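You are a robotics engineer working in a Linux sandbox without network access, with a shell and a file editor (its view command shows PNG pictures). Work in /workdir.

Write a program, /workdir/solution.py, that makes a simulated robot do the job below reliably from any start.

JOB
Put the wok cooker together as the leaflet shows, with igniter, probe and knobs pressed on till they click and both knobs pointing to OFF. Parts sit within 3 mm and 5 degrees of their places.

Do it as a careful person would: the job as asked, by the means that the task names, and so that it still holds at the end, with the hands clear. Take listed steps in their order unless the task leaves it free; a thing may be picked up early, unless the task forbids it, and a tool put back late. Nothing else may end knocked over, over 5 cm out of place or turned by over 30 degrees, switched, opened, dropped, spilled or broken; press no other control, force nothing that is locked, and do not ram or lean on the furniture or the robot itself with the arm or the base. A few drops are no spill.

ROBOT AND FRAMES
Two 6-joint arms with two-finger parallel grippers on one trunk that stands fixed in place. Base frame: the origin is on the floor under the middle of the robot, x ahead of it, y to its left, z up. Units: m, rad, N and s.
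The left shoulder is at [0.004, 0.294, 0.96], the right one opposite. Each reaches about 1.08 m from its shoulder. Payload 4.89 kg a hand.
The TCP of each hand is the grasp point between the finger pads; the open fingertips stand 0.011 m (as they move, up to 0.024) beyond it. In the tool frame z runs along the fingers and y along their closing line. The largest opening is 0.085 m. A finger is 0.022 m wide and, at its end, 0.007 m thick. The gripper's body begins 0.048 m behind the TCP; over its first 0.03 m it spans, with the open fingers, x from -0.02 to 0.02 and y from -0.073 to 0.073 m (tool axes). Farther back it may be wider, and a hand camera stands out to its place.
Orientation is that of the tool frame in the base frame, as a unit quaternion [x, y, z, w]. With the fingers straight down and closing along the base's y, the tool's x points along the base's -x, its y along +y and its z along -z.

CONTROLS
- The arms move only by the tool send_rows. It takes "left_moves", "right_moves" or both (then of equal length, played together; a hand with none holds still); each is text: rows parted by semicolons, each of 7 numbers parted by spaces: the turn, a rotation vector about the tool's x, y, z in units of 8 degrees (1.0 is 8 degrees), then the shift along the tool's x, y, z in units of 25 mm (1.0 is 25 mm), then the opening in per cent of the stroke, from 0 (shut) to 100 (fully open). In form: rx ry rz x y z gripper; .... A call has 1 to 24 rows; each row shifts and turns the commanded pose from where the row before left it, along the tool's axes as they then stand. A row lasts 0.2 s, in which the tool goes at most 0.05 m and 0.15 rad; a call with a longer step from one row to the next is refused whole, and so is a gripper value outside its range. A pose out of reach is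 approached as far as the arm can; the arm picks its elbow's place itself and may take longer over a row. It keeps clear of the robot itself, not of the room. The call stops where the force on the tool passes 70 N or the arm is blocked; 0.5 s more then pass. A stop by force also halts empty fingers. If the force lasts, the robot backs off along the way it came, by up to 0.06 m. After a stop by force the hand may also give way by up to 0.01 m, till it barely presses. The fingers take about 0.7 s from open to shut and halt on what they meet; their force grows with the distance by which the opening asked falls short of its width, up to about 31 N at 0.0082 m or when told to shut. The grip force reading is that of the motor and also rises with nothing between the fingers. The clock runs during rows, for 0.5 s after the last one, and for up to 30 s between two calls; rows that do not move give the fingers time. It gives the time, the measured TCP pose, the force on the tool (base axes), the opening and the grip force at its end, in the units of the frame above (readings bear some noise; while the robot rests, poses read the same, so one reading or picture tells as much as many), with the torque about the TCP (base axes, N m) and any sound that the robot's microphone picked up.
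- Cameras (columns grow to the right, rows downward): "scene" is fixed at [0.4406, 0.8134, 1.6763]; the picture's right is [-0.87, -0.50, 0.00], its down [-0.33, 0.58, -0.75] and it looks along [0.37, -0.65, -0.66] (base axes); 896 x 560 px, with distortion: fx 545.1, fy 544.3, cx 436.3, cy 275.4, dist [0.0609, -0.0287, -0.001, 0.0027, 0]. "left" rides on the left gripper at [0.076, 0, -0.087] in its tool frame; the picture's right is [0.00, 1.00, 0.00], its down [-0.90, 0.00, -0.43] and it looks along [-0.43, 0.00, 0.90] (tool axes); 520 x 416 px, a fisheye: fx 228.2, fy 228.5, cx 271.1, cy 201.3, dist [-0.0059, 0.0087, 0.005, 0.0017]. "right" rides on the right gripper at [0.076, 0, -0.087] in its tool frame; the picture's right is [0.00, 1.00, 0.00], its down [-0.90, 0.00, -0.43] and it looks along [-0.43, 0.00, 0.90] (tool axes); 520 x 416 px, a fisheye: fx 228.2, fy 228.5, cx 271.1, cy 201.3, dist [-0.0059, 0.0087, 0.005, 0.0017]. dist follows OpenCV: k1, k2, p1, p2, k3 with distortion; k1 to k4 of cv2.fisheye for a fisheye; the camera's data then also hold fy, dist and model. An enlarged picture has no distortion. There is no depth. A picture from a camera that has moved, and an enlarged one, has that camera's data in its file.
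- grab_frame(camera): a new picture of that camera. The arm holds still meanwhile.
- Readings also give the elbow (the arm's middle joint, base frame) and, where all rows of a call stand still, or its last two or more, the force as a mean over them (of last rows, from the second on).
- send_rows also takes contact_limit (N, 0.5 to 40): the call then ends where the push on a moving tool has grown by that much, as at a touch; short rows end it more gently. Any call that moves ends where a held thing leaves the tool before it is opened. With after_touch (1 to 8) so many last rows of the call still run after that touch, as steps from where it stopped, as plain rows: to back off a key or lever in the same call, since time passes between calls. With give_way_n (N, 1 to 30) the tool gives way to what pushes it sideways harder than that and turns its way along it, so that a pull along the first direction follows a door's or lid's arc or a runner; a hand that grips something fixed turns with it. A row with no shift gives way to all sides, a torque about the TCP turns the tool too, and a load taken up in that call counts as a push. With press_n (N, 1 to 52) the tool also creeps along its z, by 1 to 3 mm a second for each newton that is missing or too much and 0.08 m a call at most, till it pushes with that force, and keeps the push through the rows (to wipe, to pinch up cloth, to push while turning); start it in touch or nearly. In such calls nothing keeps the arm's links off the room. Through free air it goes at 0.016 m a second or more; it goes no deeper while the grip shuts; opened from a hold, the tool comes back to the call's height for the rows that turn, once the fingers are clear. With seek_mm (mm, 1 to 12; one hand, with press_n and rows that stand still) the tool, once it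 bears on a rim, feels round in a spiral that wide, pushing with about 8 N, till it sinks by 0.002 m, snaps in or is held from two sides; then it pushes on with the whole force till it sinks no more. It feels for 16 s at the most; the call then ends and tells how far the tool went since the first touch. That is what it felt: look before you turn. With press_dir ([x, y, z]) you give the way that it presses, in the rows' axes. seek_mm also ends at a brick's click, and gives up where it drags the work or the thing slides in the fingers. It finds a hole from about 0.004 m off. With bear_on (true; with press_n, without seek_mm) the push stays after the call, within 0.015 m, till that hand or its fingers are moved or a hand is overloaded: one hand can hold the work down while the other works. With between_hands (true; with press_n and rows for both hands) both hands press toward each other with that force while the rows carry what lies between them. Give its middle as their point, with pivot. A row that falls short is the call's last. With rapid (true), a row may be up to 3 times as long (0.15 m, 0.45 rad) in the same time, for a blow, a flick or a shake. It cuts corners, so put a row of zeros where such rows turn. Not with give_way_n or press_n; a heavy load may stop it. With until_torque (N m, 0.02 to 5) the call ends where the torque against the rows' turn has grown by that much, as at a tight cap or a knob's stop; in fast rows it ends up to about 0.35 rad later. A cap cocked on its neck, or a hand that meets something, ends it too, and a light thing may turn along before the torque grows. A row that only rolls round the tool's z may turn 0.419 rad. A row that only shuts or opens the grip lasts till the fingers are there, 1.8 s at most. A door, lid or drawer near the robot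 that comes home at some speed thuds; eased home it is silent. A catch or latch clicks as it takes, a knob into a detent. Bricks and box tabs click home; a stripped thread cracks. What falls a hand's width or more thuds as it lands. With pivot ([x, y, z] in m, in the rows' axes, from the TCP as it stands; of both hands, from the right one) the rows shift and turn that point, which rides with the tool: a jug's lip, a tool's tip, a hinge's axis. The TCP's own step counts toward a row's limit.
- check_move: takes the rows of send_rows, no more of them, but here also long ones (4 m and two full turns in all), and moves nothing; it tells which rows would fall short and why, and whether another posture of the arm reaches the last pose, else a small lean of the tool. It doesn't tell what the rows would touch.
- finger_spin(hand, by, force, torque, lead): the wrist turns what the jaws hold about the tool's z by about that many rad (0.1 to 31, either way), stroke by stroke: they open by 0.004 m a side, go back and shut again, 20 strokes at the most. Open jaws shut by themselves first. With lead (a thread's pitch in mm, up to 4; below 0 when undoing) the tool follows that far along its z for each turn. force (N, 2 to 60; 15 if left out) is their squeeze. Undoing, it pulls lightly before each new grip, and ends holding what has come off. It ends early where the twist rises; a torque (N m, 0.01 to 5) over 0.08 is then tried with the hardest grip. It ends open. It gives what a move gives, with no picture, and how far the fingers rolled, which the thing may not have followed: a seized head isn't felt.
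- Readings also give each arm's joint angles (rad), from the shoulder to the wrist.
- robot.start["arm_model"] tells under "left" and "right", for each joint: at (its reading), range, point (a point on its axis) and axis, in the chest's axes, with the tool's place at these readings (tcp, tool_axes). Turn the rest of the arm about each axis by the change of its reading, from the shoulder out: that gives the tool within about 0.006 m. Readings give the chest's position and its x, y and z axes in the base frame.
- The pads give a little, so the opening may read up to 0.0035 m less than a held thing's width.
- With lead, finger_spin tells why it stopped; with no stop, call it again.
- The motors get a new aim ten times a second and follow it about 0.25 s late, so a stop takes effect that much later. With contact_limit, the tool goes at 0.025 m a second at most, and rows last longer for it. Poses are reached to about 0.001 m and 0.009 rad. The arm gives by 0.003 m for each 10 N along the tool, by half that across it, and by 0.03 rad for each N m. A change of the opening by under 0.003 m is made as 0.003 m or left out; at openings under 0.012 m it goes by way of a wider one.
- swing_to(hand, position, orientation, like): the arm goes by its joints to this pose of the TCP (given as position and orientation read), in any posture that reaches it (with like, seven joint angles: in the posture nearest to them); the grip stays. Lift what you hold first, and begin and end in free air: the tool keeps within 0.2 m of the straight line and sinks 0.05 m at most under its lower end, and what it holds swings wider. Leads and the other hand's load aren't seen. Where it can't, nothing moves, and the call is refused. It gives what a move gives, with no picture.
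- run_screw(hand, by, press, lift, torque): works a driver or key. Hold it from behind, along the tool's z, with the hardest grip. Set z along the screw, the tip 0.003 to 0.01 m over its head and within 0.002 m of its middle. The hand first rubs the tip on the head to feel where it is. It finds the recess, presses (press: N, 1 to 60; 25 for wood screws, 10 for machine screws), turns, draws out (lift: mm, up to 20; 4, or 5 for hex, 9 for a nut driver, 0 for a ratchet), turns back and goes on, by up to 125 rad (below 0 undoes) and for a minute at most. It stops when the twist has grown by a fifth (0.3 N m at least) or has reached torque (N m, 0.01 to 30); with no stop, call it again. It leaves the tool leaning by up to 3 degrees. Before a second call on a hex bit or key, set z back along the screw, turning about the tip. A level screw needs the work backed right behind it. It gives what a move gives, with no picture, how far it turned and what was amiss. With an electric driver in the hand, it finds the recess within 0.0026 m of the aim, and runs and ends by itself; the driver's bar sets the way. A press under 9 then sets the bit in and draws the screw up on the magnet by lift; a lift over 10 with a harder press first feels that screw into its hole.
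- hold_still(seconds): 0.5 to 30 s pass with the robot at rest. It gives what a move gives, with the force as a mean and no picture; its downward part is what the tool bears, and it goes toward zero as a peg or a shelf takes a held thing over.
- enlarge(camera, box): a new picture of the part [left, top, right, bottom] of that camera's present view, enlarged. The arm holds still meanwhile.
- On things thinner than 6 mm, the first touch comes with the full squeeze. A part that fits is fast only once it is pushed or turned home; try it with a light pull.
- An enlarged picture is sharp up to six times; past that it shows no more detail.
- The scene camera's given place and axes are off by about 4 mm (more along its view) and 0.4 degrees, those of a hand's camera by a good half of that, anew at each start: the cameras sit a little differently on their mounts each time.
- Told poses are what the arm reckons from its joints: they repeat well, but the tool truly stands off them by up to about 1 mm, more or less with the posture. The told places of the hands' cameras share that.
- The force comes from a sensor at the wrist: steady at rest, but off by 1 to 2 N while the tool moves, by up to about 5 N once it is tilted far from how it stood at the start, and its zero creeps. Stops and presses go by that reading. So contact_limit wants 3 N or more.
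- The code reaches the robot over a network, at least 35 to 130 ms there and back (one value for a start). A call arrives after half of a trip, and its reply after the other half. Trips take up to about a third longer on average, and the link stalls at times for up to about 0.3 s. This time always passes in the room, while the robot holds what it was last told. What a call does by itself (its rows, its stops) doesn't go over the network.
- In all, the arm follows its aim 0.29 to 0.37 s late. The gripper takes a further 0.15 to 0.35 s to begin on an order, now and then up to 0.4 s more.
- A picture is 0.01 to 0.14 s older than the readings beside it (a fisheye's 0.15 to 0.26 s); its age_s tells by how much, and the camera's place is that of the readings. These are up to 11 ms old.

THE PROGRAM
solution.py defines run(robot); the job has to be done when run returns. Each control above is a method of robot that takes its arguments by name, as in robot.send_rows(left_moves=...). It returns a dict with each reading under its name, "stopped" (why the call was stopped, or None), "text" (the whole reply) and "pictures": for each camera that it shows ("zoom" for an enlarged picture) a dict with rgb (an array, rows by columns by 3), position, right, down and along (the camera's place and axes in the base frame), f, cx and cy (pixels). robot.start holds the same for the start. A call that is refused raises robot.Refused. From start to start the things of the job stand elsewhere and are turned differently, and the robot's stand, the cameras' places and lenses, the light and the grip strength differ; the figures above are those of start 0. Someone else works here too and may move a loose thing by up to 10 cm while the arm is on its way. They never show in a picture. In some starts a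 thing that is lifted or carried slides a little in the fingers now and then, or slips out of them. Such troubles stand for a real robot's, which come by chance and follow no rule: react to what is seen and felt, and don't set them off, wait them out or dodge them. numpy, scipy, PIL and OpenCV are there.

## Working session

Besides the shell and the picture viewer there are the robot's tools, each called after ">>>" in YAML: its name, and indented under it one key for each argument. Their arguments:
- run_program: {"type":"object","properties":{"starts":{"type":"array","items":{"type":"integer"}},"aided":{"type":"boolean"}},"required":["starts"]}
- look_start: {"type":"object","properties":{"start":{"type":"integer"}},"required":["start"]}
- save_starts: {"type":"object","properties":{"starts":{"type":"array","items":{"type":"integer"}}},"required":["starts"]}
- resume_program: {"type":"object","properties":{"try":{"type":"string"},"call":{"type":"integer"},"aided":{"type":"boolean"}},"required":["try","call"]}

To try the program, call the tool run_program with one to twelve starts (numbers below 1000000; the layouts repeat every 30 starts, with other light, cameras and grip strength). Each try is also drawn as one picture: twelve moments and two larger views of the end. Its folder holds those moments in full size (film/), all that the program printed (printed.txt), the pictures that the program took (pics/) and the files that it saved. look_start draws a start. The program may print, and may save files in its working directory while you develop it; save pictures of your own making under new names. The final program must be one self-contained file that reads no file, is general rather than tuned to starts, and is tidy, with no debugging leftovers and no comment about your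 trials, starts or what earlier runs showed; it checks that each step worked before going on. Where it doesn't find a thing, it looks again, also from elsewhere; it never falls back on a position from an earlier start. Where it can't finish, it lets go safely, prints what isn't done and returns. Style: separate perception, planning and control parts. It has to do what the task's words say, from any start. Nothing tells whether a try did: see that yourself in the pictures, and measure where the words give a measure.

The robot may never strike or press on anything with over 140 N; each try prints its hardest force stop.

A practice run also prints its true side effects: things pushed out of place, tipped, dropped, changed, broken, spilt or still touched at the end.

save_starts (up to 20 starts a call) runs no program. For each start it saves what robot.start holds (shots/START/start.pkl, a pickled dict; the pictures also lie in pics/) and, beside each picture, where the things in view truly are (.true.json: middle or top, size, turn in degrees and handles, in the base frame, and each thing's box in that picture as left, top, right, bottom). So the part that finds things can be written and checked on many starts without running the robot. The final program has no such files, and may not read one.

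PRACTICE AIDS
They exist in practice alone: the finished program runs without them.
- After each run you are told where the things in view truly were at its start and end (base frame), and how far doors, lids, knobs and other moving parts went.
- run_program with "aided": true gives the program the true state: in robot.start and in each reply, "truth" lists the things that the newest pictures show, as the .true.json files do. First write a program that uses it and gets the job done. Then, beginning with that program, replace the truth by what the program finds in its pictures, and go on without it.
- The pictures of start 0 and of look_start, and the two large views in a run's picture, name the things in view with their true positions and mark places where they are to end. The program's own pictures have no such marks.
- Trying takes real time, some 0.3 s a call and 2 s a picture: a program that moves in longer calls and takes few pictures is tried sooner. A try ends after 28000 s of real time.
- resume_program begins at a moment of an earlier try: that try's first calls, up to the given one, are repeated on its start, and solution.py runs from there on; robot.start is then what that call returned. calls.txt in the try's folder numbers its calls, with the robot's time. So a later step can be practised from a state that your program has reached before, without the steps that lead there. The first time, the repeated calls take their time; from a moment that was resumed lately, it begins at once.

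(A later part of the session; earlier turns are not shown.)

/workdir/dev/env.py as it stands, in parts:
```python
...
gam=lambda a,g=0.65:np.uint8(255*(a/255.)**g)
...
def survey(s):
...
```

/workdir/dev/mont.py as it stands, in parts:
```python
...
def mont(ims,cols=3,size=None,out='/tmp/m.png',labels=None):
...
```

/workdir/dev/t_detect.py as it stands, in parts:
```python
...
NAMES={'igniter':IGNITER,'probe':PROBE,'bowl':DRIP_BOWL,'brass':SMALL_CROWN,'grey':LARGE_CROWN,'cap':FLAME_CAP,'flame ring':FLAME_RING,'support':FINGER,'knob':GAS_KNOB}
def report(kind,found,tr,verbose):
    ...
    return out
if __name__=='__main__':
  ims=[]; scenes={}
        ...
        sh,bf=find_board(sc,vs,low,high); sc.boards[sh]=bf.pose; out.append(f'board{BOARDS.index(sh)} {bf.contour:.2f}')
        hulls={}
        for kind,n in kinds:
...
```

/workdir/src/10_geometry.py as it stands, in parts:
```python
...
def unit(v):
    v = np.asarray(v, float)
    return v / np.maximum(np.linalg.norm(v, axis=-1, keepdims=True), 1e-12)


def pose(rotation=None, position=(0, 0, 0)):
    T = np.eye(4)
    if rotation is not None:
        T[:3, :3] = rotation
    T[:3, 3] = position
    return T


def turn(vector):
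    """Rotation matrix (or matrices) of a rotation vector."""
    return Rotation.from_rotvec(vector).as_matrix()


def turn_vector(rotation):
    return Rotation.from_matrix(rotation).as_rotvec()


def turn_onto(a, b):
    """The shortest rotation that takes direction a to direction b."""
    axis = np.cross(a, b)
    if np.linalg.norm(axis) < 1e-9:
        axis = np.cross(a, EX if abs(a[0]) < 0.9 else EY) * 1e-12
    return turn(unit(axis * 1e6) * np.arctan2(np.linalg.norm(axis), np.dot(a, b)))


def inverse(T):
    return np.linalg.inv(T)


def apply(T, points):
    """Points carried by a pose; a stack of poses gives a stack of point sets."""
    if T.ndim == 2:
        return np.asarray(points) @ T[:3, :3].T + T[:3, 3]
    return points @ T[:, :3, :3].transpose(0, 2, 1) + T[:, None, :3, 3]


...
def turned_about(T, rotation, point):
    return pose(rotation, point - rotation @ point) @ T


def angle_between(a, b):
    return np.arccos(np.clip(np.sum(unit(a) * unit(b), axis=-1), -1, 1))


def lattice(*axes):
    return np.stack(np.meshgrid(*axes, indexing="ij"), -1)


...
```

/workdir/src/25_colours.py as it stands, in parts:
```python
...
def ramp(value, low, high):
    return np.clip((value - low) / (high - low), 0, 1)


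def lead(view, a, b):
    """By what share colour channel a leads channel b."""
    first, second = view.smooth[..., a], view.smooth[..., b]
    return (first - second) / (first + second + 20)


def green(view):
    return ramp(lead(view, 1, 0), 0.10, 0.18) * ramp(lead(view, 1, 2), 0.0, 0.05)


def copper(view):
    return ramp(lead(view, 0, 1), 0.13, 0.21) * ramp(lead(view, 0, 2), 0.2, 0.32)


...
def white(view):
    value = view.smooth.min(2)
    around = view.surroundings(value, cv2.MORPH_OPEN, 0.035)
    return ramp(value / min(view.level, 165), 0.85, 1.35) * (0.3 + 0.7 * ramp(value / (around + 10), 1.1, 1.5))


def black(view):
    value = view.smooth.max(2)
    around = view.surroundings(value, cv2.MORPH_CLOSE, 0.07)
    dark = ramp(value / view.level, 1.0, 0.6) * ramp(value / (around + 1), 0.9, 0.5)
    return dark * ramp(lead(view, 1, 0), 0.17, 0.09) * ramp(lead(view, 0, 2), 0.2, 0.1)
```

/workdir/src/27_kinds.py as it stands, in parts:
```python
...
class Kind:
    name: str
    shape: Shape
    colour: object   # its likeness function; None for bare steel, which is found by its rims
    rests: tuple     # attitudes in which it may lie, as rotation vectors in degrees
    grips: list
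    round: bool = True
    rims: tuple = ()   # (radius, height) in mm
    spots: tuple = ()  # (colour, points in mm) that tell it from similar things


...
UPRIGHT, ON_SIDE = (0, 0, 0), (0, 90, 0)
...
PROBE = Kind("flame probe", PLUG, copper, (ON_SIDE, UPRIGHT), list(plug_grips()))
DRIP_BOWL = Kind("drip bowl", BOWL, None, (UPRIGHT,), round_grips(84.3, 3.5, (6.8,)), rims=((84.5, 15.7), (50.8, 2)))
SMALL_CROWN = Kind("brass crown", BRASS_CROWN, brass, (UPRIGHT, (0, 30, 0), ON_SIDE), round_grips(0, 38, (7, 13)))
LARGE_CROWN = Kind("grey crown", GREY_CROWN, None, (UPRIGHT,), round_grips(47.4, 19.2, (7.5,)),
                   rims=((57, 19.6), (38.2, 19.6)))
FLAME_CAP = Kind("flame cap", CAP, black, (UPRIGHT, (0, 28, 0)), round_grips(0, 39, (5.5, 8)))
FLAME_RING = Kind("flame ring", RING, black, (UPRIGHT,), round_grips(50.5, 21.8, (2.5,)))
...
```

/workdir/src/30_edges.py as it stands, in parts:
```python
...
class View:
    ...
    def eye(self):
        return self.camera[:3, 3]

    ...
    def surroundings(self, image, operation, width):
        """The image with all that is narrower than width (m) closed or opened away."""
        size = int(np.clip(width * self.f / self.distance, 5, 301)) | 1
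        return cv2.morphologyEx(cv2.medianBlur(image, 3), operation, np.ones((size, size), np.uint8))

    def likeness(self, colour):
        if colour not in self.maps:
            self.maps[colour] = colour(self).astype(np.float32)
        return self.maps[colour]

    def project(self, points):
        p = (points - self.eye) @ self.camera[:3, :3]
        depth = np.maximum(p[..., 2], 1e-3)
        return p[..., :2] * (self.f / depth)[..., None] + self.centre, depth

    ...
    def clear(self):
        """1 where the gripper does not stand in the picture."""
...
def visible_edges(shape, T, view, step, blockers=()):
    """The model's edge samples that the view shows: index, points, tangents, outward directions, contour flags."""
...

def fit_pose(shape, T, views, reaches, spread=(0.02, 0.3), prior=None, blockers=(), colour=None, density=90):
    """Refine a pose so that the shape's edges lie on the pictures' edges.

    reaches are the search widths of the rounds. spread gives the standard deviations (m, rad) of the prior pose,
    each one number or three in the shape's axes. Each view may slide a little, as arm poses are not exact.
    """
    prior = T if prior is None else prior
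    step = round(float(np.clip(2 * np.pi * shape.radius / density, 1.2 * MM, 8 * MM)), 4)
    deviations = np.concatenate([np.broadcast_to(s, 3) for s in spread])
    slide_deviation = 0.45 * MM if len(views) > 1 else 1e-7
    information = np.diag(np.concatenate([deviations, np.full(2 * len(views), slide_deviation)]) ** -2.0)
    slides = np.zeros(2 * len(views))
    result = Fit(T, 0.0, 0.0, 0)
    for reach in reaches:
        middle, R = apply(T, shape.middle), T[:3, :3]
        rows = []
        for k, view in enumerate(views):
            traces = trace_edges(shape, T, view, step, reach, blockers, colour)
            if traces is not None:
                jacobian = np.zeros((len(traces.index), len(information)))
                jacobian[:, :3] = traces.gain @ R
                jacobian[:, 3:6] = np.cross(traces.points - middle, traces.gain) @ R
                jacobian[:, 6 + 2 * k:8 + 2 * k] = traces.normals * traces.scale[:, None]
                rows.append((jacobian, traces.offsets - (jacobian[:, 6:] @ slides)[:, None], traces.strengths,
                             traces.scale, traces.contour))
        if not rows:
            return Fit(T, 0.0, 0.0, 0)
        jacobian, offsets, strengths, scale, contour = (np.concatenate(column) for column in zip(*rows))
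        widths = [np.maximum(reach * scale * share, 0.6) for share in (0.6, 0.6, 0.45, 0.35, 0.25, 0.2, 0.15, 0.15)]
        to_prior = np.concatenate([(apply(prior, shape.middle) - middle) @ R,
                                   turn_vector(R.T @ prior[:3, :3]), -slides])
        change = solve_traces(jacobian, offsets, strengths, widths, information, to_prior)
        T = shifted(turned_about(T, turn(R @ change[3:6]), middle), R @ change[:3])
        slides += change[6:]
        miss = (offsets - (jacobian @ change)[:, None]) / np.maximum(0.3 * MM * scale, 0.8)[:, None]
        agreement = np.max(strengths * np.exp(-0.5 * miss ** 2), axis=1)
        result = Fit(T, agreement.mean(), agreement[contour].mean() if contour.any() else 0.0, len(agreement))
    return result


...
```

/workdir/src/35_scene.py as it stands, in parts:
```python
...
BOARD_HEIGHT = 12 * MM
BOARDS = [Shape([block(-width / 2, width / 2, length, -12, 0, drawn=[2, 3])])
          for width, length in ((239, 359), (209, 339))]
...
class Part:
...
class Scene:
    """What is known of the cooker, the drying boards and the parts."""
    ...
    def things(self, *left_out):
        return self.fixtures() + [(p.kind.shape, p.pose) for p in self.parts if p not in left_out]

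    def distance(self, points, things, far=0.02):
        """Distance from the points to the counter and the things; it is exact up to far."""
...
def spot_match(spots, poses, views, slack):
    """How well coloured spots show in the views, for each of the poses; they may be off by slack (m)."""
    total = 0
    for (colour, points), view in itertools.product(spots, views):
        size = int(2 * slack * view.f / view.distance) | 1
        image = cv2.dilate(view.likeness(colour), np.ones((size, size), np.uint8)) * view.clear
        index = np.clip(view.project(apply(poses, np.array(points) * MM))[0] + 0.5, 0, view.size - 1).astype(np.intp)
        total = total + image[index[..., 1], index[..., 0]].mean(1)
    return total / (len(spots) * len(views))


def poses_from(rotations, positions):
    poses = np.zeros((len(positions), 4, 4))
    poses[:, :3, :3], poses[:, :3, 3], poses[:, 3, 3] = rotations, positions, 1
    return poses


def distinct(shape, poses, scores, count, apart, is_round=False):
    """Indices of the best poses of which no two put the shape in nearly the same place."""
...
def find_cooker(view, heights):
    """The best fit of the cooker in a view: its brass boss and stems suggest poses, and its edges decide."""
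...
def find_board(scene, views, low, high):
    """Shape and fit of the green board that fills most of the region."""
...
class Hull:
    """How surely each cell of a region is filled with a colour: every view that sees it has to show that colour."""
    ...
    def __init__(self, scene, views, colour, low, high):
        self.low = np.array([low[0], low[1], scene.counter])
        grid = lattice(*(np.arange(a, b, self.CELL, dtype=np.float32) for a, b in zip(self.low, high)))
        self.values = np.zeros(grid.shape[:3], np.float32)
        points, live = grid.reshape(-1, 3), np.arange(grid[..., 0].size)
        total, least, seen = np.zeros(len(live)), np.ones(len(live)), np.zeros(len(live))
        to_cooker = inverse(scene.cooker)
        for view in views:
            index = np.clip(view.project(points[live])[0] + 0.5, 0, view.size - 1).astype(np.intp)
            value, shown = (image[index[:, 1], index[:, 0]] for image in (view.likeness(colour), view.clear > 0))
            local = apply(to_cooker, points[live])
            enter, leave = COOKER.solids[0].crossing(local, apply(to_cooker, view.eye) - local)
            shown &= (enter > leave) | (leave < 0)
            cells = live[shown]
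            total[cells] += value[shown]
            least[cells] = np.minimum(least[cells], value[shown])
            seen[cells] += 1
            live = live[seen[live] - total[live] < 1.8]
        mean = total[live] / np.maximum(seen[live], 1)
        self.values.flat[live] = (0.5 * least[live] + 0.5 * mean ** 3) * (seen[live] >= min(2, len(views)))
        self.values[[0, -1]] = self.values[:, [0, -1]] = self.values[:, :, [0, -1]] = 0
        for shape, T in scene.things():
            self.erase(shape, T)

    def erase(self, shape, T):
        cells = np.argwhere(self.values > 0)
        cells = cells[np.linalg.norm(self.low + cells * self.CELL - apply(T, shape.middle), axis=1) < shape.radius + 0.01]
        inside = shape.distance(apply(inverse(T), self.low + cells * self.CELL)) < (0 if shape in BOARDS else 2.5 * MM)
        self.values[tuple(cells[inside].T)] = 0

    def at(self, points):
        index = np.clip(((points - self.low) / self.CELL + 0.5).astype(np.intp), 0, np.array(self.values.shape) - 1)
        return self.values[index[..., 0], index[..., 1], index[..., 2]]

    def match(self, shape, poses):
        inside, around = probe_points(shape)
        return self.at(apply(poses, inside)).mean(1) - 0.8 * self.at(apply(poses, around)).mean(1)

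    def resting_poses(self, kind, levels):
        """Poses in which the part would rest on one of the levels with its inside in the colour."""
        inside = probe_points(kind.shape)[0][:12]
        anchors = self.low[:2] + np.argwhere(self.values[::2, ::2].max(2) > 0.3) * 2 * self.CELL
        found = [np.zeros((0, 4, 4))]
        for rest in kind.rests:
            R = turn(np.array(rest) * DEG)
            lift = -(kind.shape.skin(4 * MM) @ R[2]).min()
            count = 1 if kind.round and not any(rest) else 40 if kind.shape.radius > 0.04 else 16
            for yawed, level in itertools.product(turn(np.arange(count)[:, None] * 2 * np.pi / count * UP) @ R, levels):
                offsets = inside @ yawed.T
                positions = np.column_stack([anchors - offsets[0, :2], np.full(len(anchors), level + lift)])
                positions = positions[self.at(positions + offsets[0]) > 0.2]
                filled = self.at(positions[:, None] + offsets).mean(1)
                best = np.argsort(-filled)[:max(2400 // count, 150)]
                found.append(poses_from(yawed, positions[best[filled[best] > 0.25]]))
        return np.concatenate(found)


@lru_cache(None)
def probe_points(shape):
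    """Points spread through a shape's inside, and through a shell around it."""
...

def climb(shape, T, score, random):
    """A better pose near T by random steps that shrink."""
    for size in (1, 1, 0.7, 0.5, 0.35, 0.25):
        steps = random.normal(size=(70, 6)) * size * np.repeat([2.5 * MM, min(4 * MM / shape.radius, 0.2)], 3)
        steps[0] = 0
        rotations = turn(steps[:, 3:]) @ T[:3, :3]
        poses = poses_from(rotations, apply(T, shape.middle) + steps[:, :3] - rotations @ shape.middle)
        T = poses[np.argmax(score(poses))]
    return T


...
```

View /tmp/m.png

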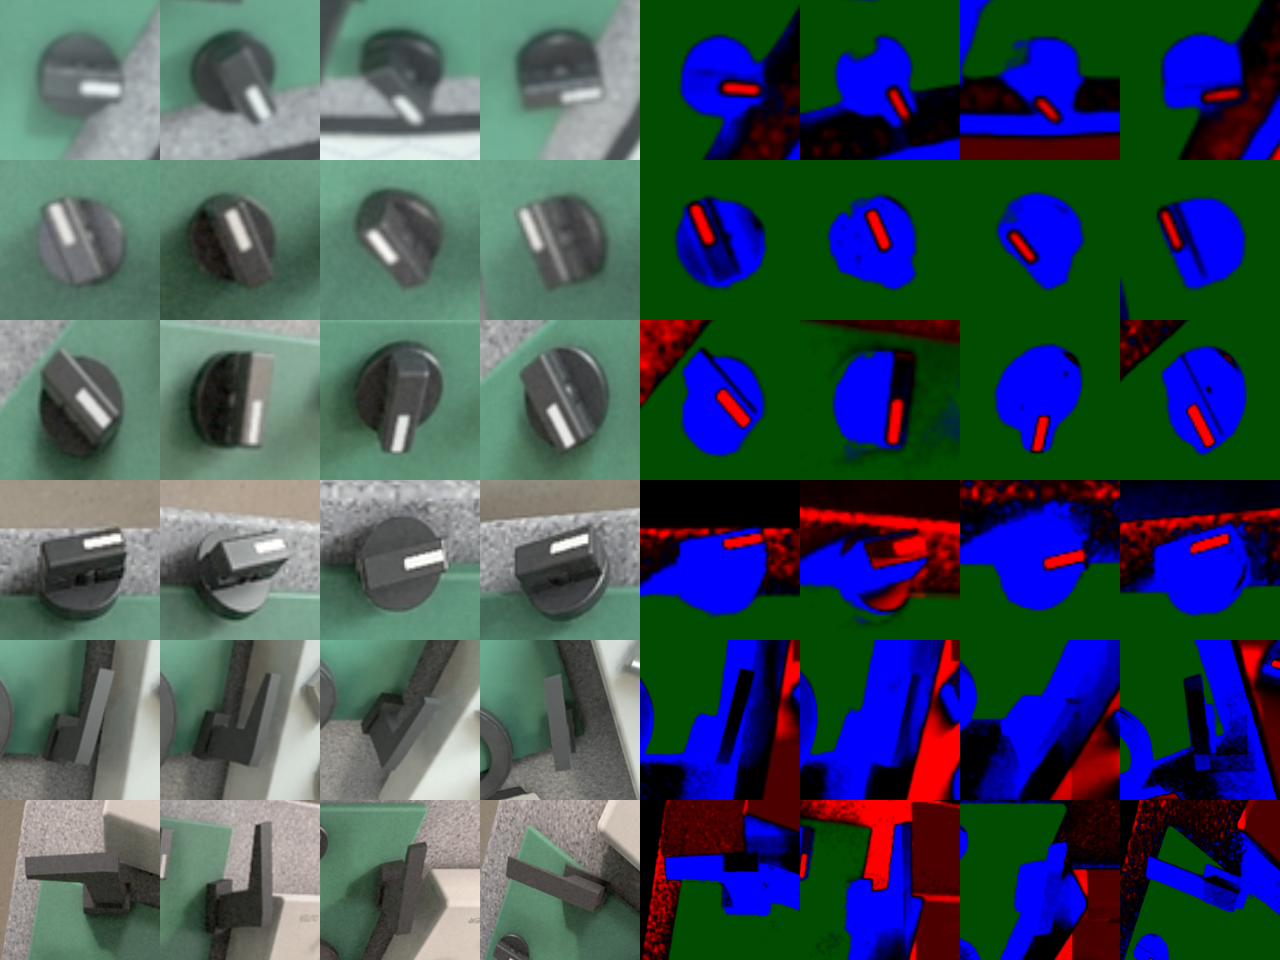

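```bash
cd /workdir && python3 - <<'E'
s=open('src/25_colours.py').read()
a=s.index('    dark = ramp(value / view.level')
s=s[:a]+'''    dark = ramp(value / view.level, 1.05, 0.65) * (0.55 + 0.45 * ramp(value / (around + 1), 0.9, 0.5))
    dark *= ramp(lead(view, 1, 0), 0.18, 0.1) * ramp(lead(view, 0, 2), 0.2, 0.1)
    return view.surroundings(dark, cv2.MORPH_CLOSE, 0.0075)


'''
open('src/25_colours.py','w').write(s)

s=open('src/30_edges.py').read()
s=s.replace('''    def project(self, points):''','''    def edge_field(self, blur):
        """Edge strength as a complex number whose angle is twice that of the gradient; blur is in metres."""
        if blur not in self.maps:
            image = np.log(self.smooth + 20)
            doubled = np.mean((cv2.Sobel(image, -1, 1, 0) + 1j * cv2.Sobel(image, -1, 0, 1)) ** 2, 2)
            doubled *= self.clear / (np.abs(doubled) + 0.15)
            sigma = max(blur * self.f / self.distance, 0.8)
            field = cv2.GaussianBlur(np.dstack([doubled.real, doubled.imag]).astype(np.float32), (0, 0), sigma)
            self.maps[blur] = field.view(np.complex64)[..., 0] * np.float32(np.hypot(1, sigma / 1.5))
        return self.maps[blur]

    def project(self, points):''')
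s=s.replace('''def fit_pose(shape, T, views, reaches, spread=(0.02, 0.3), prior=None, blockers=(), colour=None, density=90):''','''def fit_pose(shape, T, views, reaches, spread, prior=None, axes=np.eye(3), blockers=(), colour=None, density=90):''')
s=s.replace("each one number or three in the shape's axes. Each","each one number or three along the axes. Each")
s=s.replace("middle, R = apply(T, shape.middle), T[:3, :3]","middle = apply(T, shape.middle)")
s=s.replace("traces.gain @ R","traces.gain @ axes").replace("traces.gain) @ R","traces.gain) @ axes")
s=s.replace('''- middle) @ R,
                                   turn_vector(R.T @ prior[:3, :3]), -slides])''','''- middle) @ axes,
                                   turn_vector(prior[:3, :3] @ T[:3, :3].T) @ axes, -slides])''')
s=s.replace("turn(R @ change[3:6]), middle), R @ change[:3])","turn(axes @ change[3:6]), middle), axes @ change[:3])")
open('src/30_edges.py','w').write(s)

s=open('src/35_scene.py').read()
a=s.index('    def resting_poses'); b=s.index('@lru_cache(None)\ndef probe_points')
s=s[:a].rstrip()+'\n\n\n'+s[b:]
a=s.index('def climb')
s=s[:a]+'''def edge_match(shape, poses, views, blur):
    """How well the shape's creases lie along picture edges, for each of many poses; self-hiding is ignored."""
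    creases = shape.creases(2 * MM)
    picked = np.random.default_rng(0).permutation(len(creases[0]))[:72]
    points, tangents, a, b, convex = (column[picked] for column in creases)
    total, count = np.zeros(len(poses)), np.zeros(len(poses))
    for view in views:
        to_camera = np.float32(inverse(view.camera) @ poses)
        eyes = -np.einsum("nij,ni->nj", to_camera[:, :3, :3], to_camera[:, :3, 3])
        front_a, front_b = (eyes @ n.T > np.sum(n * points, 1) for n in (a, b))
        facing = np.where(convex, front_a | front_b, front_a & front_b)
        p = to_camera[:, :3, :3] @ np.float32(points.T) + to_camera[:, :3, 3:]
        t = to_camera[:, :3, :3] @ np.float32(tangents.T)
        x, y = p[:, 0] / p[:, 2], p[:, 1] / p[:, 2]
        along = (t[:, 0] - x * t[:, 2]) - 1j * (t[:, 1] - y * t[:, 2])
        u, v = (np.clip(c * view.f + view.centre[k] + 0.5, 0, view.size[k] - 1).astype(np.int32)
                for k, c in enumerate((x, y)))
        facing &= view.clear[v, u] > 0
        total -= np.sum((view.edge_field(blur)[v, u] * along * along).real / (np.abs(along) ** 2 + 0.05) * facing, 1)
        count += facing.sum(1)
    return total / np.maximum(count, 20 * len(views))


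def climb(shape, T, score, random):
    """A better pose near T by random steps that shrink."""
    for size in (1, 1, 0.7, 0.5, 0.35):
        steps = random.normal(size=(60, 6)) * size * np.repeat([2.2 * MM, min(3.5 * MM / shape.radius, 0.15)], 3)
        steps[0] = 0
        rotations = turn(steps[:, 3:]) @ T[:3, :3]
        poses = poses_from(rotations, apply(T, shape.middle) + steps[:, :3] - rotations @ shape.middle)
        T = poses[np.argmax(score(poses))]
    return T


def unrest(scene, kind, T, left_out=()):
    """How far (m) the part is from resting: sunk in, hovering, or leaning past the places that bear it."""
    skin = apply(T, kind.shape.skin(3 * MM if kind.shape.radius < 0.04 else 5 * MM))
    gaps = scene.distance(skin, scene.things(*left_out))
    bearing = cv2.convexHull(np.float32(skin[gaps < max(gaps.min(), 0) + 2.5 * MM, :2]))
    overhang = -cv2.pointPolygonTest(bearing, tuple(apply(T, probe_points(kind.shape)[0].mean(0))[:2]), True)
    return max(abs(gaps.min()) - 2.5 * MM, 0) + max(overhang - 1.5 * MM, 0)


def levelled(kind, T):
    """The nearest pose in which the part's axis is upright or, for one that may lie on its side, level."""
    axis = T[:3, 2]
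    lying = ON_SIDE in kind.rests and abs(axis[2]) < 0.7
    return turned_about(T, turn_onto(axis, unit(axis * [1, 1, 0]) if lying else UP), apply(T, kind.shape.middle))


def fit_part(kind, T, views, scene, reaches=(4, 2.5, 1.2), spread=(0.01, 0.25), left_out=(), **options):
    middle = apply(T, kind.shape.middle)
    blockers = [(shape, place) for shape, place in scene.things(*left_out) if shape not in BOARDS
                and np.linalg.norm(apply(place, shape.middle) - middle) < shape.radius + kind.shape.radius + 0.03]
    return fit_pose(kind.shape, T, views, np.array(reaches) * MM, spread, blockers=blockers, colour=kind.colour,
                    **options)


class Search:
    """Finds parts in a region from several views of it."""

    ENOUGH = 1.0  # the least merit of a find

    def __init__(self, scene, views, low, high, levels):
        self.scene, self.views, self.low, self.high, self.levels = scene, views, low, high, levels
        self.hulls = {}
        self.random = np.random.default_rng(0)

    def hull(self, colour):
        if colour not in self.hulls:
            top = [*self.high[:2], max(self.levels) + (0.075 if colour is black else 0.045)]
            self.hulls[colour] = Hull(self.scene, self.views, colour, self.low, top)
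        return self.hulls[colour]

    def colour_match(self, kind, poses, slack=1.5 * MM):
        match = 0.5 if kind.colour is None else self.hull(kind.colour).match(kind.shape, poses)
        if kind.spots:
            match = match + spot_match(kind.spots, poses, self.views, slack) - 0.75
        return match

    def looks(self, kind, poses, blur):
        batches = np.array_split(poses, len(poses) // 3000 + 1)
        return np.concatenate([self.colour_match(kind, batch, blur) + edge_match(kind.shape, batch, self.views, blur)
                               for batch in batches])

    def resting_poses(self, kind, budget):
        """Poses in which the part would rest on one of the levels, with its inside in its colour if it has one."""
        if kind.colour is None:
            axes = (np.arange(a + 0.6 * kind.shape.radius, b, 5 * MM) for a, b in zip(self.low[:2], self.high[:2]))
            return poses_from(np.eye(3), lattice(*axes, self.levels).reshape(-1, 3))
        hull, inside = self.hull(kind.colour), probe_points(kind.shape)[0][:14]
        anchors = self.low[:2] + np.argwhere(hull.values[::2, ::2].max(2) > 0.2) * 2 * hull.CELL
        found = []
        for rest in kind.rests:
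            R = turn(np.array(rest) * DEG)
            lift = -(kind.shape.skin(4 * MM) @ R[2]).min()
            count = 1 if kind.round and not any(rest) else 40 if kind.shape.radius > 0.04 else 18
            for yawed, level in itertools.product(turn(np.outer(np.arange(count), UP) * 2 * np.pi / count) @ R,
                                                  self.levels):
                offsets = inside @ yawed.T
                positions = np.column_stack([anchors - offsets[0, :2], np.full(len(anchors), level + lift)])
                positions = positions[hull.at(positions + offsets[0]) > 0.1]
                filled = hull.at(positions[:, None] + offsets).mean(1)
                best = np.argsort(-filled)[:budget // count]
                found.append(poses_from(yawed, positions[best[filled[best] > 0.2]]))
        return np.concatenate(found)

    def candidates(self, kind, count, budget):
        poses = self.resting_poses(kind, budget)
        if not len(poses):
            return []
        apart = min(0.35 * kind.shape.radius, 0.015)
        chosen = distinct(kind.shape, poses, self.looks(kind, poses, 3 * MM), 10 + 10 * count, apart, kind.round)
        poses = np.array([climb(kind.shape, poses[i], lambda p: self.looks(kind, p, 1.5 * MM), self.random)
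                          for i in chosen])
        chosen = distinct(kind.shape, poses, self.looks(kind, poses, 1.5 * MM), 2 + 2 * count, apart / 2, kind.round)
        return [(kind, fit_part(kind, poses[i], self.views, self.scene)) for i in chosen]

    def merit(self, kind, fit):
        return (fit.contour + float(np.squeeze(self.colour_match(kind, fit.pose[None])))
                - min(40 * unrest(self.scene, kind, fit.pose), 0.6))

    def polished(self, kind, fit):
        """The best of a fit and its rivals: level, and for the plugs end for end."""
        flat = levelled(kind, fit.pose)
        starts = [flat] if angle_between(flat[:3, 2], fit.pose[:3, 2]) < 45 * DEG else []
        if kind.shape is PLUG:
            about = apply(flat, 10 * MM * UP)
            starts += [turned_about(flat, turn(UP * yaw * DEG), about) for yaw in (20, -20, 180, 160, 200)]
        rivals = [fit_part(kind, T, self.views, self.scene, spread=(0.01, (1e-3, 1e-3, 0.3))) for T in starts]
        margin = 0.15 if kind.shape is PLUG else 0.02
        return max(rivals + [fit], key=lambda rival: self.merit(kind, rival) - margin * (rival is fit))

    def find(self, wanted):
        """Add as many of the wanted kinds to the scene as can be found; gives the new parts."""
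        wanted, found = list(wanted), []
        for budget in (1600, 8000):
            pool = [item for kind in dict.fromkeys(wanted) for item in self.candidates(kind, wanted.count(kind), budget)]
            while pool:
                merits = [self.merit(*item) for item in pool]
                kind, fit = pool.pop(int(np.argmax(merits)))
                if max(merits) < self.ENOUGH - 0.35:
                    break
                fit = self.polished(kind, fit)
                if self.merit(kind, fit) >= self.ENOUGH:
                    found.append(Part(kind, fit.pose))
                    found[-1].info = self.merit(kind, fit), fit  #DEV
                    self.scene.parts.append(found[-1])
                    wanted.remove(kind)
                    for hull in self.hulls.values():
                        hull.erase(kind.shape, fit.pose)
                    pool = [item for item in pool if item[0] in wanted]
        return found


'''
open('src/35_scene.py','w').write(s)
s=open('src/27_kinds.py').read()
s=s.replace(", rims=((84.5, 15.7), (50.8, 2)))",")").replace(""",
                   rims=((57, 19.6), (38.2, 19.6)))""",")").replace("    rims: tuple = ()   # (radius, height) in mm\n","").replace("which is found by its rims","which is found by its edges alone")
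open('src/27_kinds.py','w').write(s)
s=open('dev/t_detect.py').read()
a=s.index("        hulls={}"); b=s.index("        im=gam")
s=s[:a]+'''        S=Search(sc,vs,low,high,(sc.counter,sc.counter+BOARD_HEIGHT)); S.ENOUGH=0.8
        F=S.find([k for k,n in kinds for _ in range(n)])
        for kind,n in kinds:
            r=report(kind,[(p,*p.info) for p in F if p.kind is kind],tr,0); out+=r+[f'!!MISSING {kind.name}']*(n-len(r))
'''+s[b:]
open('dev/t_detect.py','w').write(s)
E
export OMP_NUM_THREADS=1 OPENBLAS_NUM_THREADS=1; (python3 dev/t_detect.py 4 5 6 7 10 11 > /tmp/a.txt 2>&1 & python3 dev/t_detect.py 13 14 17 20 25 27 >/tmp/b.txt 2>&1; wait); cat /tmp/a.txt /tmp/b.txt | sed 's/board. 0... | //g'
```

```text
4: ck 0.63 z0.9598 | bowl 1.22 | crow 1.21 | crow 1.48 | !!MISSING flame probe | igni 0.83 !!e348 t0/88 c0.26 | ring 1.13 | fing 1.61 | fing 1.64 | fing 1.53 | fing 1.39 | knob 1.36 | knob 1.43 | cap 1.67 9s
5: ck 0.68 z0.9598 | bowl 1.16 | crow 1.21 | crow 1.56 | prob 1.62 | igni 1.48 | ring 1.30 | fing 1.62 | fing 1.59 | fing 1.57 | fing 1.48 | knob 1.57 | knob 1.33 | cap 1.03 !!e2 t16/38 c0.39 8s
6: ck 0.60 z0.9602 | bowl 1.18 | crow 1.13 | crow 1.62 | prob 1.60 | igni 1.10 !!e7 t90/90 c0.57 | ring 1.23 | fing 1.41 | fing 1.38 | fing 1.36 | fing 1.36 | knob 1.19 | knob 1.17 | cap 1.41 8s
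7: ck 0.64 z0.9589 | bowl 1.12 | crow 1.18 | crow 1.53 | prob 1.22 | igni 1.33 | ring 1.23 | fing 1.59 | fing 1.57 | fing 1.55 | fing 1.34 | knob 1.61 | knob 1.45 | cap 1.70 8s
10: ck 0.65 z0.9607 | bowl 1.13 | crow 1.11 | crow 1.47 | prob 1.21 | igni 0.86 !!e381 t0/90 c0.22 | ring 1.09 | fing 1.50 | fing 1.44 | fing 1.24 | fing 1.06 | knob 1.39 | knob 1.46 | cap 1.51 8s
11: ck 0.54 z0.9595 | bowl 1.15 | crow 1.13 | crow 1.29 | prob 1.07 !!e9 t90/90 c0.37 | igni 1.68 | ring 1.18 | fing 1.48 | fing 1.49 | fing 1.46 | fing 1.45 | knob 1.56 | knob 1.23 | cap 1.61 8s
13: ck 0.65 z0.9597 | bowl 1.13 | crow 1.17 | crow 1.48 | prob 1.40 | igni 1.57 | ring 1.10 | fing 1.52 | fing 1.35 | fing 1.29 | fing 0.81 !!e12 t86/93 c0.28 | knob 1.39 | knob 1.30 | cap 1.52 9s
14: ck 0.59 z0.9595 | bowl 1.06 | crow 1.12 | crow 1.38 | !!MISSING flame probe | igni 0.94 !!e361 t40/90 c0.31 | ring 1.20 | fing 1.58 | fing 1.49 | fing 1.47 | fing 1.30 | knob 1.47 | !!MISSING knob | cap 1.35 8s
17: ck 0.66 z0.9597 | bowl 1.17 | crow 1.24 | crow 1.46 | prob 0.87 | igni 1.29 | ring 1.21 | fing 1.58 | fing 1.54 | fing 1.44 | !!MISSING support finger | knob 1.43 | knob 1.37 | cap 1.59 9s
20: ck 0.60 z0.9602 | bowl 1.13 | crow 1.25 | crow 1.38 | prob 1.24 | igni 1.44 | ring 1.27 | fing 1.49 | fing 1.49 | fing 1.44 | fing 1.04 | knob 1.38 | knob 1.38 | cap 1.49 8s
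25: ck 0.65 z0.9600 | bowl 1.17 | crow 1.24 | crow 1.50 | prob 1.49 | igni 1.48 | ring 1.11 | fing 1.51 | fing 1.52 | fing 1.38 | fing 1.04 | knob 1.44 | !!MISSING knob | cap 1.62 8s
27: ck 0.61 z0.9599 | bowl 1.12 | crow 1.11 | crow 1.58 | prob 1.35 | igni 1.24 | ring 1.26 | fing 1.55 | fing 1.54 | fing 1.54 | fing 0.92 !!e44 t95/90 c0.28 | knob 1.46 | knob 1.30 | cap 1.59 8s
```

```bash
cd /workdir && cat > dev/t_diag.py <<'E'
exec(open('/workdir/dev/t_detect.py').read().split("if __name__")[0])
def setup(s,side):
    V,tr=survey(s)
    f=find_cooker(V[0],(.94,.96,.98)); f2=fit_pose(COOKER,f.pose,[V[0],V[2]],(.006,.003,.002,.001),(0.02,(0.002,0.002,0.1)))
    sc=Scene(f2.pose); c=sc.middle
    idx,y0,y1=([3,4,5],.1,.58) if side else ([6,7,8,9],-.62,-.1)
    vs=[V[i] for i in idx]; low=c+[-.28,y0,0]; high=c+[.2,y1,0]
    sh,bf=find_board(sc,vs,low,high); sc.boards[sh]=bf.pose
    return Search(sc,vs,low,high,(sc.counter,sc.counter+BOARD_HEIGHT)),tr
ims=[]
for arg in sys.argv[1:]:
    s,key=arg.split(':'); kind=NAMES[key]; S,tr=setup(int(s),kind.colour is not black)
    worst=None
    for t in tr:
        if key not in t['name']: continue
        R=Rotation.random(60000,random_state=0).as_matrix(); R=R[np.abs(np.degrees(np.arccos(R[:,2,2]))-t['tilt'])<4][:3000]
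        if t['tilt']<4: R=turn(np.outer(np.arange(180)*2*DEG,UP))
        P=poses_from(R,t['centre']-R@kind.shape.middle)
        fs=[fit_part(kind,P[i],S.views,S.scene,spread=(.001,.05)) for i in distinct(kind.shape,P,S.looks(kind,P,1.5*MM),12,.004,kind.round)]
        f=max(fs,key=lambda f:f.contour); T=f.pose[None]
        row=(S.merit(kind,f),f.contour,S.colour_match(kind,T)[0],edge_match(kind.shape,T,S.views,3*MM)[0],edge_match(kind.shape,T,S.views,1.5*MM)[0],unrest(S.scene,kind,f.pose)*1000)
        if worst is None or row[0]<worst[0][0]: worst=row,f,t
    row,f,t=worst
    P=S.resting_poses(kind,1600); L=S.looks(kind,P,3*MM); mk=kind.shape.middle+kind.shape.radius*.7*np.array([UP,-UP]+([] if kind.round else [EX,-EX]))
    d=np.linalg.norm(apply(P,mk)-apply(f.pose,mk),axis=2).max(1); near=d<max(d.min()+.002,.008)
    print(arg,'merit,contour,colour,edge3,edge1.5,unrest',np.round(row,2),'tilt',t['tilt'],'z',t['foot_top_z'],'| n',len(P),'nearest %.0f'%(d.min()*1000),'looks %.2f'%L[near].max(),'best %.2f'%L.max(),'rank',(L>L[near].max()).sum())
    for fl in (0,1):
      for v in (S.views+S.views[:1])[:4]:
        u,d=v.project(np.array(t['centre'])); r=v.f/d*(kind.shape.radius*1.2+.01)
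        im=gam(v.rgb[...,::-1]) if fl==0 else np.uint8(255*np.dstack([v.likeness(kind.colour),green(v)*.3,0*white(v)]))
        A=np.array([[80/r,0,80-u[0]*80/r],[0,80/r,80-u[1]*80/r]]); im=cv2.warpAffine(im,A,(160,160))
        if fl:
            for q in v.project(visible_edges(kind.shape,f.pose,v,.003)[1])[0]: cv2.circle(im,tuple(int(x) for x in A@[*q,1]),1,(0,0,255),-1)
        ims.append(im)
mont(ims,8)
E
python3 dev/t_diag.py 4:probe 4:igniter 10:igniter 14:probe 14:igniter 14:knob 25:knob 17:support 13:support 27:support
```

```text
4:probe merit,contour,colour,edge3,edge1.5,unrest [1.14 0.5  0.64 0.07 0.2  0.  ] tilt 88 z [0.909, 0.929] | n 155 nearest 3 looks 0.76 best 0.90 rank 14
4:igniter merit,contour,colour,edge3,edge1.5,unrest [1.27 0.59 0.67 0.08 0.24 0.  ] tilt 88 z [0.897, 0.917] | n 3429 nearest 3 looks 0.68 best 0.87 rank 32
10:igniter merit,contour,colour,edge3,edge1.5,unrest [1.22 0.58 0.64 0.17 0.26 0.  ] tilt 90 z [0.912, 0.926] | n 3420 nearest 1 looks 0.86 best 0.86 rank 0
14:probe merit,contour,colour,edge3,edge1.5,unrest [ 0.93  0.51  0.42 -0.16  0.03  0.  ] tilt 90 z [0.909, 0.929] | n 103 nearest 3 looks 0.48 best 0.68 rank 24
14:igniter merit,contour,colour,edge3,edge1.5,unrest [1.31 0.62 0.69 0.18 0.22 0.  ] tilt 90 z [0.909, 0.929] | n 3494 nearest 3 looks 0.83 best 0.86 rank 1
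14:knob merit,contour,colour,edge3,edge1.5,unrest [0.96 0.42 0.55 0.61 0.54 0.  ] tilt 29 z [0.897, 0.943] | n 15840 nearest 93 looks 0.09 best 0.33 rank 345
25:knob merit,contour,colour,edge3,edge1.5,unrest [ 0.47  0.55 -0.08  0.62  0.53  0.  ] tilt 0 z [0.912, 0.936] | n 15840 nearest 128 looks -0.02 best 0.16 rank 208
17:support merit,contour,colour,edge3,edge1.5,unrest [0.72 0.42 0.3  0.43 0.48 0.  ] tilt 0 z [0.912, 0.976] | n 16000 nearest 2 looks 0.72 best 1.22 rank 61
13:support merit,contour,colour,edge3,edge1.5,unrest [1.28 0.63 0.65 0.35 0.38 0.  ] tilt 0 z [0.912, 0.976] | n 16000 nearest 2 looks 0.95 best 1.25 rank 31
27:support merit,contour,colour,edge3,edge1.5,unrest [ 0.81  0.69  0.72  0.47  0.52 16.84] tilt 90 z [0.9, 0.92] | n 16000 nearest 4 looks 1.13 best 1.18 rank 1
```

View /tmp/m.png

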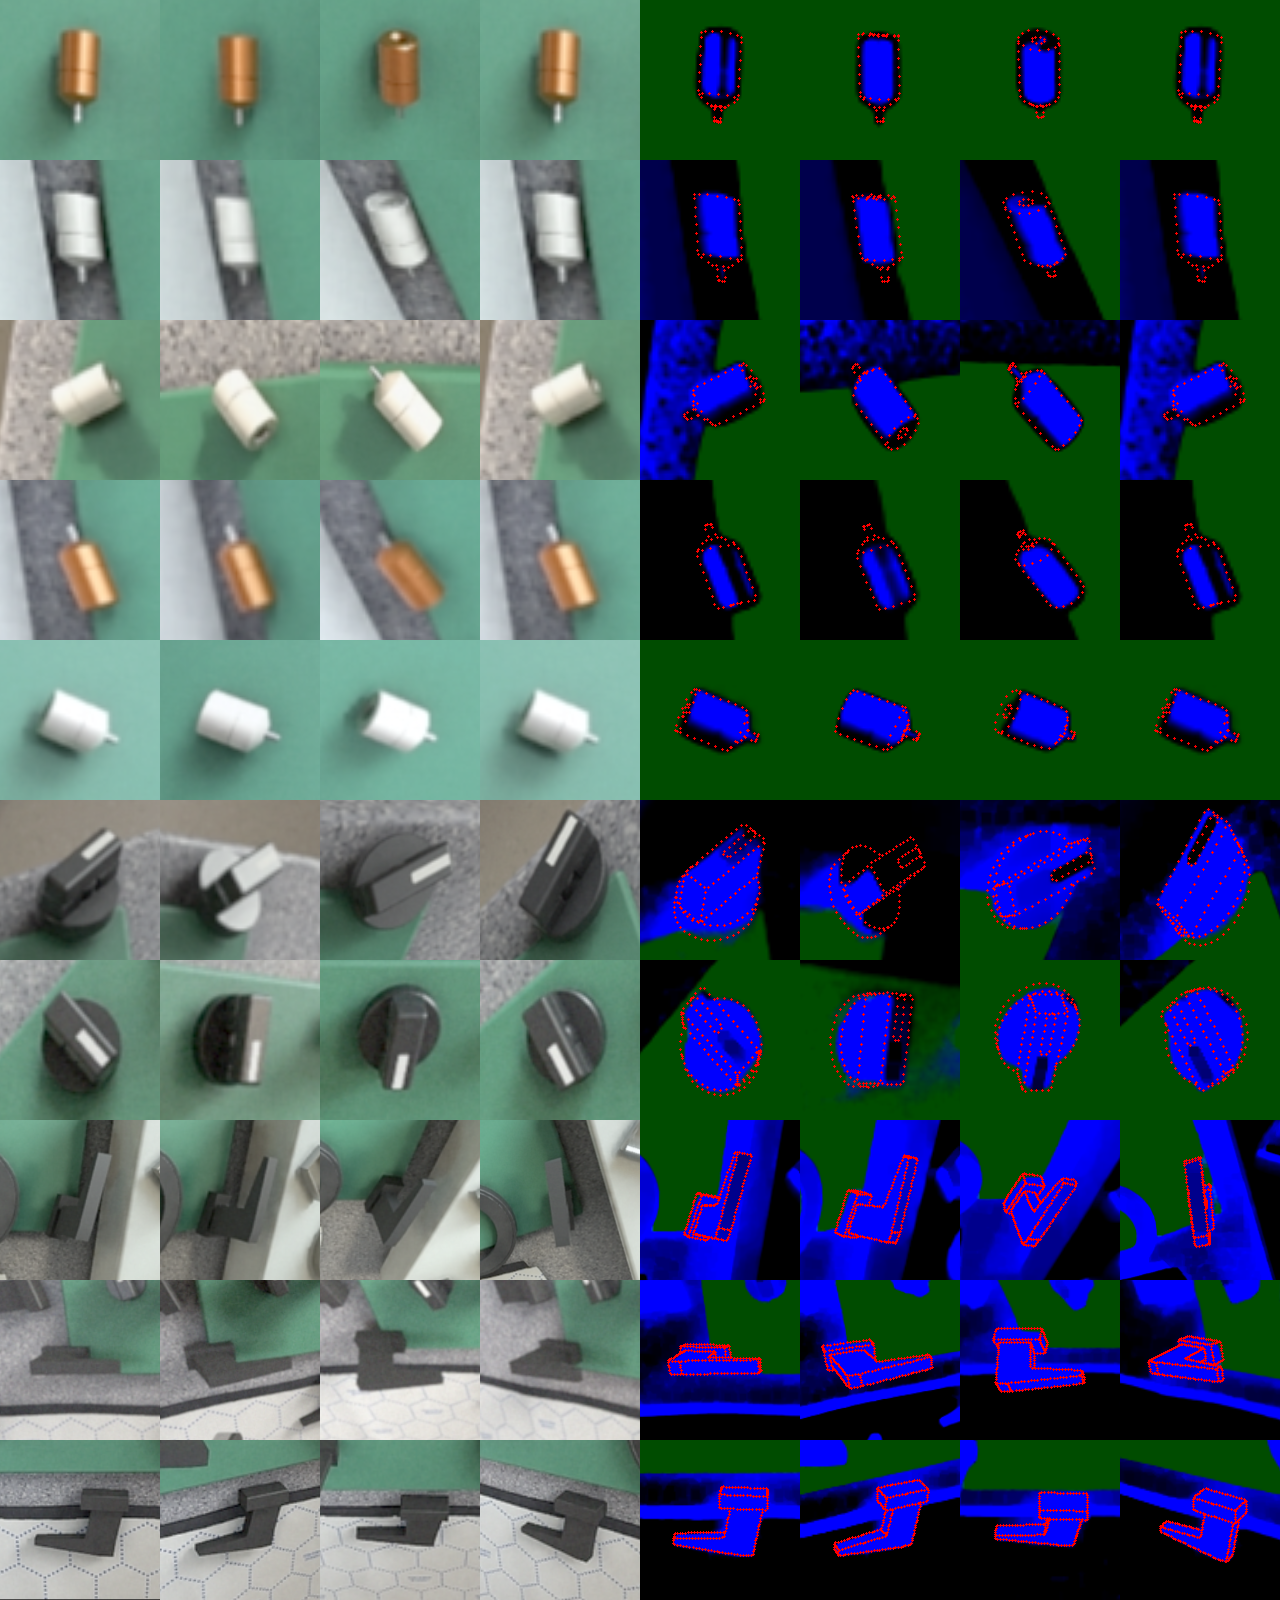

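```bash
cd /workdir && python3 - <<'E'
s=open('src/25_colours.py').read()
s=s.replace("    return ramp(lead(view, 0, 1), 0.13, 0.21) * ramp(lead(view, 0, 2), 0.2, 0.32)\n",
"""    over_blue = lead(view, 0, 2)
    return ramp(over_blue, 0.1, 0.22) * ramp(lead(view, 0, 1) / over_blue.clip(0.05), 0.22, 0.32)
""")
s=s.replace("0.85, 1.35) * (0.3 + 0.7 * ramp(value / (around + 10), 1.1, 1.5))","0.75, 1.3) * (0.3 + 0.7 * ramp(value / (around + 10), 1.05, 1.45))")
open('src/25_colours.py','w').write(s)
s=open('src/30_edges.py').read()
s=s.replace('''    def likeness(self, colour):
        if colour not in self.maps:
            self.maps[colour] = colour(self).astype(np.float32)
        return self.maps[colour]
''','''    def likeness(self, colour, slack=0.0):
        """How much each pixel, or the best one within slack (m) of it, has the colour."""
        if (colour, slack) not in self.maps:
            size = int(2 * slack * self.f / self.distance) | 1
            self.maps[colour, slack] = (cv2.dilate(self.likeness(colour), np.ones((size, size), np.uint8)) * self.clear
                                        if slack else colour(self).astype(np.float32))
        return self.maps[colour, slack]

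    def cells(self, points):
        """Rows and columns of the pixels nearest to the points."""
        index = np.clip(self.project(points)[0] + 0.5, 0, self.size - 1).astype(np.intp)
        return index[..., 1], index[..., 0]
''')
open('src/30_edges.py','w').write(s)
s=open('src/35_scene.py').read()
a=s.index("    total = 0\n    for (colour, points), view"); b=s.index("def poses_from")
s=s[:a]+'''    return np.mean([view.likeness(colour, slack)[view.cells(apply(poses, np.array(points) * MM))].mean(1)
                    for colour, points in spots for view in views], axis=0)


'''+s[b:]
s=s.replace('''            index = np.clip(view.project(points[live])[0] + 0.5, 0, view.size - 1).astype(np.intp)
            value, shown = (image[index[:, 1], index[:, 0]] for image in (view.likeness(colour), view.clear > 0))
''','''            pixels = view.cells(points[live])
            value, shown = view.likeness(colour)[pixels], view.clear[pixels] > 0
''')
s=s.replace("(0.5 * least[live] + 0.5 * mean ** 3)","(0.35 * least[live] + 0.65 * mean ** 3)")
s=s.replace('''    def match(self, shape, poses):
        inside, around = probe_points(shape)
''','''    def match(self, shape, poses, probes=None):
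        inside, around = (points[:probes] for points in probe_points(shape))
''')
s=s.replace("max(gaps.min(), 0) + 2.5 * MM","max(gaps.min(), 0) + 0.1 * kind.shape.radius")
a=s.index("    def colour_match"); b=s.index("    def candidates")
s=s[:a]+'''    def colour_match(self, kind, poses, slack=1.5 * MM, probes=None):
        match = 0.5 if kind.colour is None else self.hull(kind.colour).match(kind.shape, poses, probes)
        if kind.spots:
            match = match + spot_match(kind.spots, poses, self.views, slack) - 0.6
        return match

    def looks(self, kind, poses, blur):
        edges = 0 if kind.shape is PLUG else 1  # a plug shows hardly any creases
        return np.concatenate([self.colour_match(kind, batch, blur)
                               + (edges and edge_match(kind.shape, batch, self.views, blur))
                               for batch in np.array_split(poses, len(poses) // 3000 + 1)])

    def resting_poses(self, kind, budget):
        """Poses in which the part would rest on one of the levels, with its inside in its colour if it has one."""
        if kind.colour is None:
            axes = (np.arange(a + 0.6 * kind.shape.radius, b, 5 * MM) for a, b in zip(self.low[:2], self.high[:2]))
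            return poses_from(np.eye(3), lattice(*axes, self.levels).reshape(-1, 3))
        hull, inside = self.hull(kind.colour), probe_points(kind.shape)[0][:6]
        anchors = self.low[:2] + np.argwhere(hull.values[::2, ::2].max(2) > 0.2) * 2 * hull.CELL
        found = [np.zeros((0, 4, 4))]
        for rest, level in itertools.product(kind.rests, self.levels):
            R = turn(np.array(rest) * DEG)
            height = level - (kind.shape.skin(4 * MM) @ R[2]).min()
            count = 1 if kind.round and not any(rest) else 40 if kind.shape.radius > 0.04 else 18
            for yawed in turn(np.outer(np.arange(count), UP) * 2 * np.pi / count) @ R:
                offsets = inside @ yawed.T
                positions = np.column_stack([anchors - offsets[0, :2], np.full(len(anchors), height)])
                positions = positions[hull.at(positions + offsets[0]) > 0.1]
                poses = poses_from(yawed, positions[hull.at(positions[:, None] + offsets).mean(1) > 0.18])
                if len(poses):
                    found.append(poses[np.argsort(-self.colour_match(kind, poses, 4 * MM, 20))[:budget // count]])
        return np.concatenate(found)

'''+s[b:]
open('src/35_scene.py','w').write(s)
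E
cat > dev/d2.sh <<'E'
export OMP_NUM_THREADS=1 OPENBLAS_NUM_THREADS=1; (python3 dev/t_detect.py 4 5 6 7 10 11 > /tmp/a.txt 2>&1 & python3 dev/t_detect.py 13 14 17 20 25 27 >/tmp/b.txt 2>&1; wait); cat /tmp/a.txt /tmp/b.txt | sed 's/board. 0... | //g; s/ck 0... z0..... | //; s/ | /|/g'
E
bash dev/d2.sh
```

```text
4: bowl 1.22|crow 1.21|crow 1.50|prob 1.43|igni 1.32|ring 1.13|fing 1.61|fing 1.63|fing 1.52|fing 1.38|knob 1.58|knob 1.54|cap 1.68 8s
5: bowl 1.16|crow 1.21|crow 1.56|prob 1.69|igni 1.58|ring 1.30|fing 1.62|fing 1.57|fing 1.58|fing 1.48|knob 1.72|knob 1.49|cap 1.03 !!e2 t16/38 c0.39 8s
6: bowl 1.18|crow 1.13|crow 1.62|prob 1.60|igni 1.23 !!e7 t90/90 c0.58|ring 1.23|fing 1.41|fing 1.38|fing 1.37|fing 1.36|knob 1.39|knob 1.37|cap 1.39 8s
7: bowl 1.12|crow 1.18|crow 1.53|prob 1.51|igni 1.39|ring 1.22|fing 1.58|fing 1.56|fing 1.54|fing 1.33|knob 1.76|knob 1.62|cap 1.66 8s
10: bowl 1.13|crow 1.11|crow 1.47|prob 1.40|igni 1.29|ring 1.09|fing 1.50|fing 1.44|fing 1.23|fing 1.06|knob 1.62|knob 1.54|cap 1.51 8s
11: bowl 1.15|crow 1.13|crow 1.30|prob 1.25 !!e7 t90/90 c0.38|igni 1.72|ring 1.18|fing 1.47|fing 1.48|fing 1.46|fing 1.44|knob 1.72|knob 1.40|cap 1.62 8s
13: bowl 1.13|crow 1.17|crow 1.47|prob 1.55|igni 1.64|ring 1.10|fing 1.52|fing 1.39|fing 1.35|fing 1.28|knob 1.55|knob 1.46|cap 1.52 9s
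14: bowl 1.06|crow 1.12|crow 1.37|prob 1.45|igni 1.32|ring 1.20|fing 1.57|fing 1.49|fing 1.46|fing 1.30|knob 1.63|knob 1.16|cap 1.35 7s
17: bowl 1.17|crow 1.24|crow 1.49|prob 1.34|igni 1.37|ring 1.18|fing 1.57|fing 1.54|fing 1.44|!!MISSING support finger|knob 1.59|knob 1.54|cap 1.58 10s
20: bowl 1.13|crow 1.25|crow 1.38|prob 1.39|igni 1.53|ring 1.26|fing 1.49|fing 1.49|fing 1.48|fing 1.43|knob 1.54|knob 1.54|cap 1.49 8s
25: bowl 1.17|crow 1.24|crow 1.49|prob 1.62|igni 1.55|ring 1.11|fing 1.50|fing 1.51|fing 1.38|fing 1.37|knob 1.61|knob 0.89|cap 1.62 8s
27: bowl 1.12|crow 1.11|crow 1.58|prob 1.54|igni 1.32|ring 1.26|fing 1.55|fing 1.54|fing 1.53|fing 1.42|knob 1.61|knob 1.47|cap 1.58 8s
```

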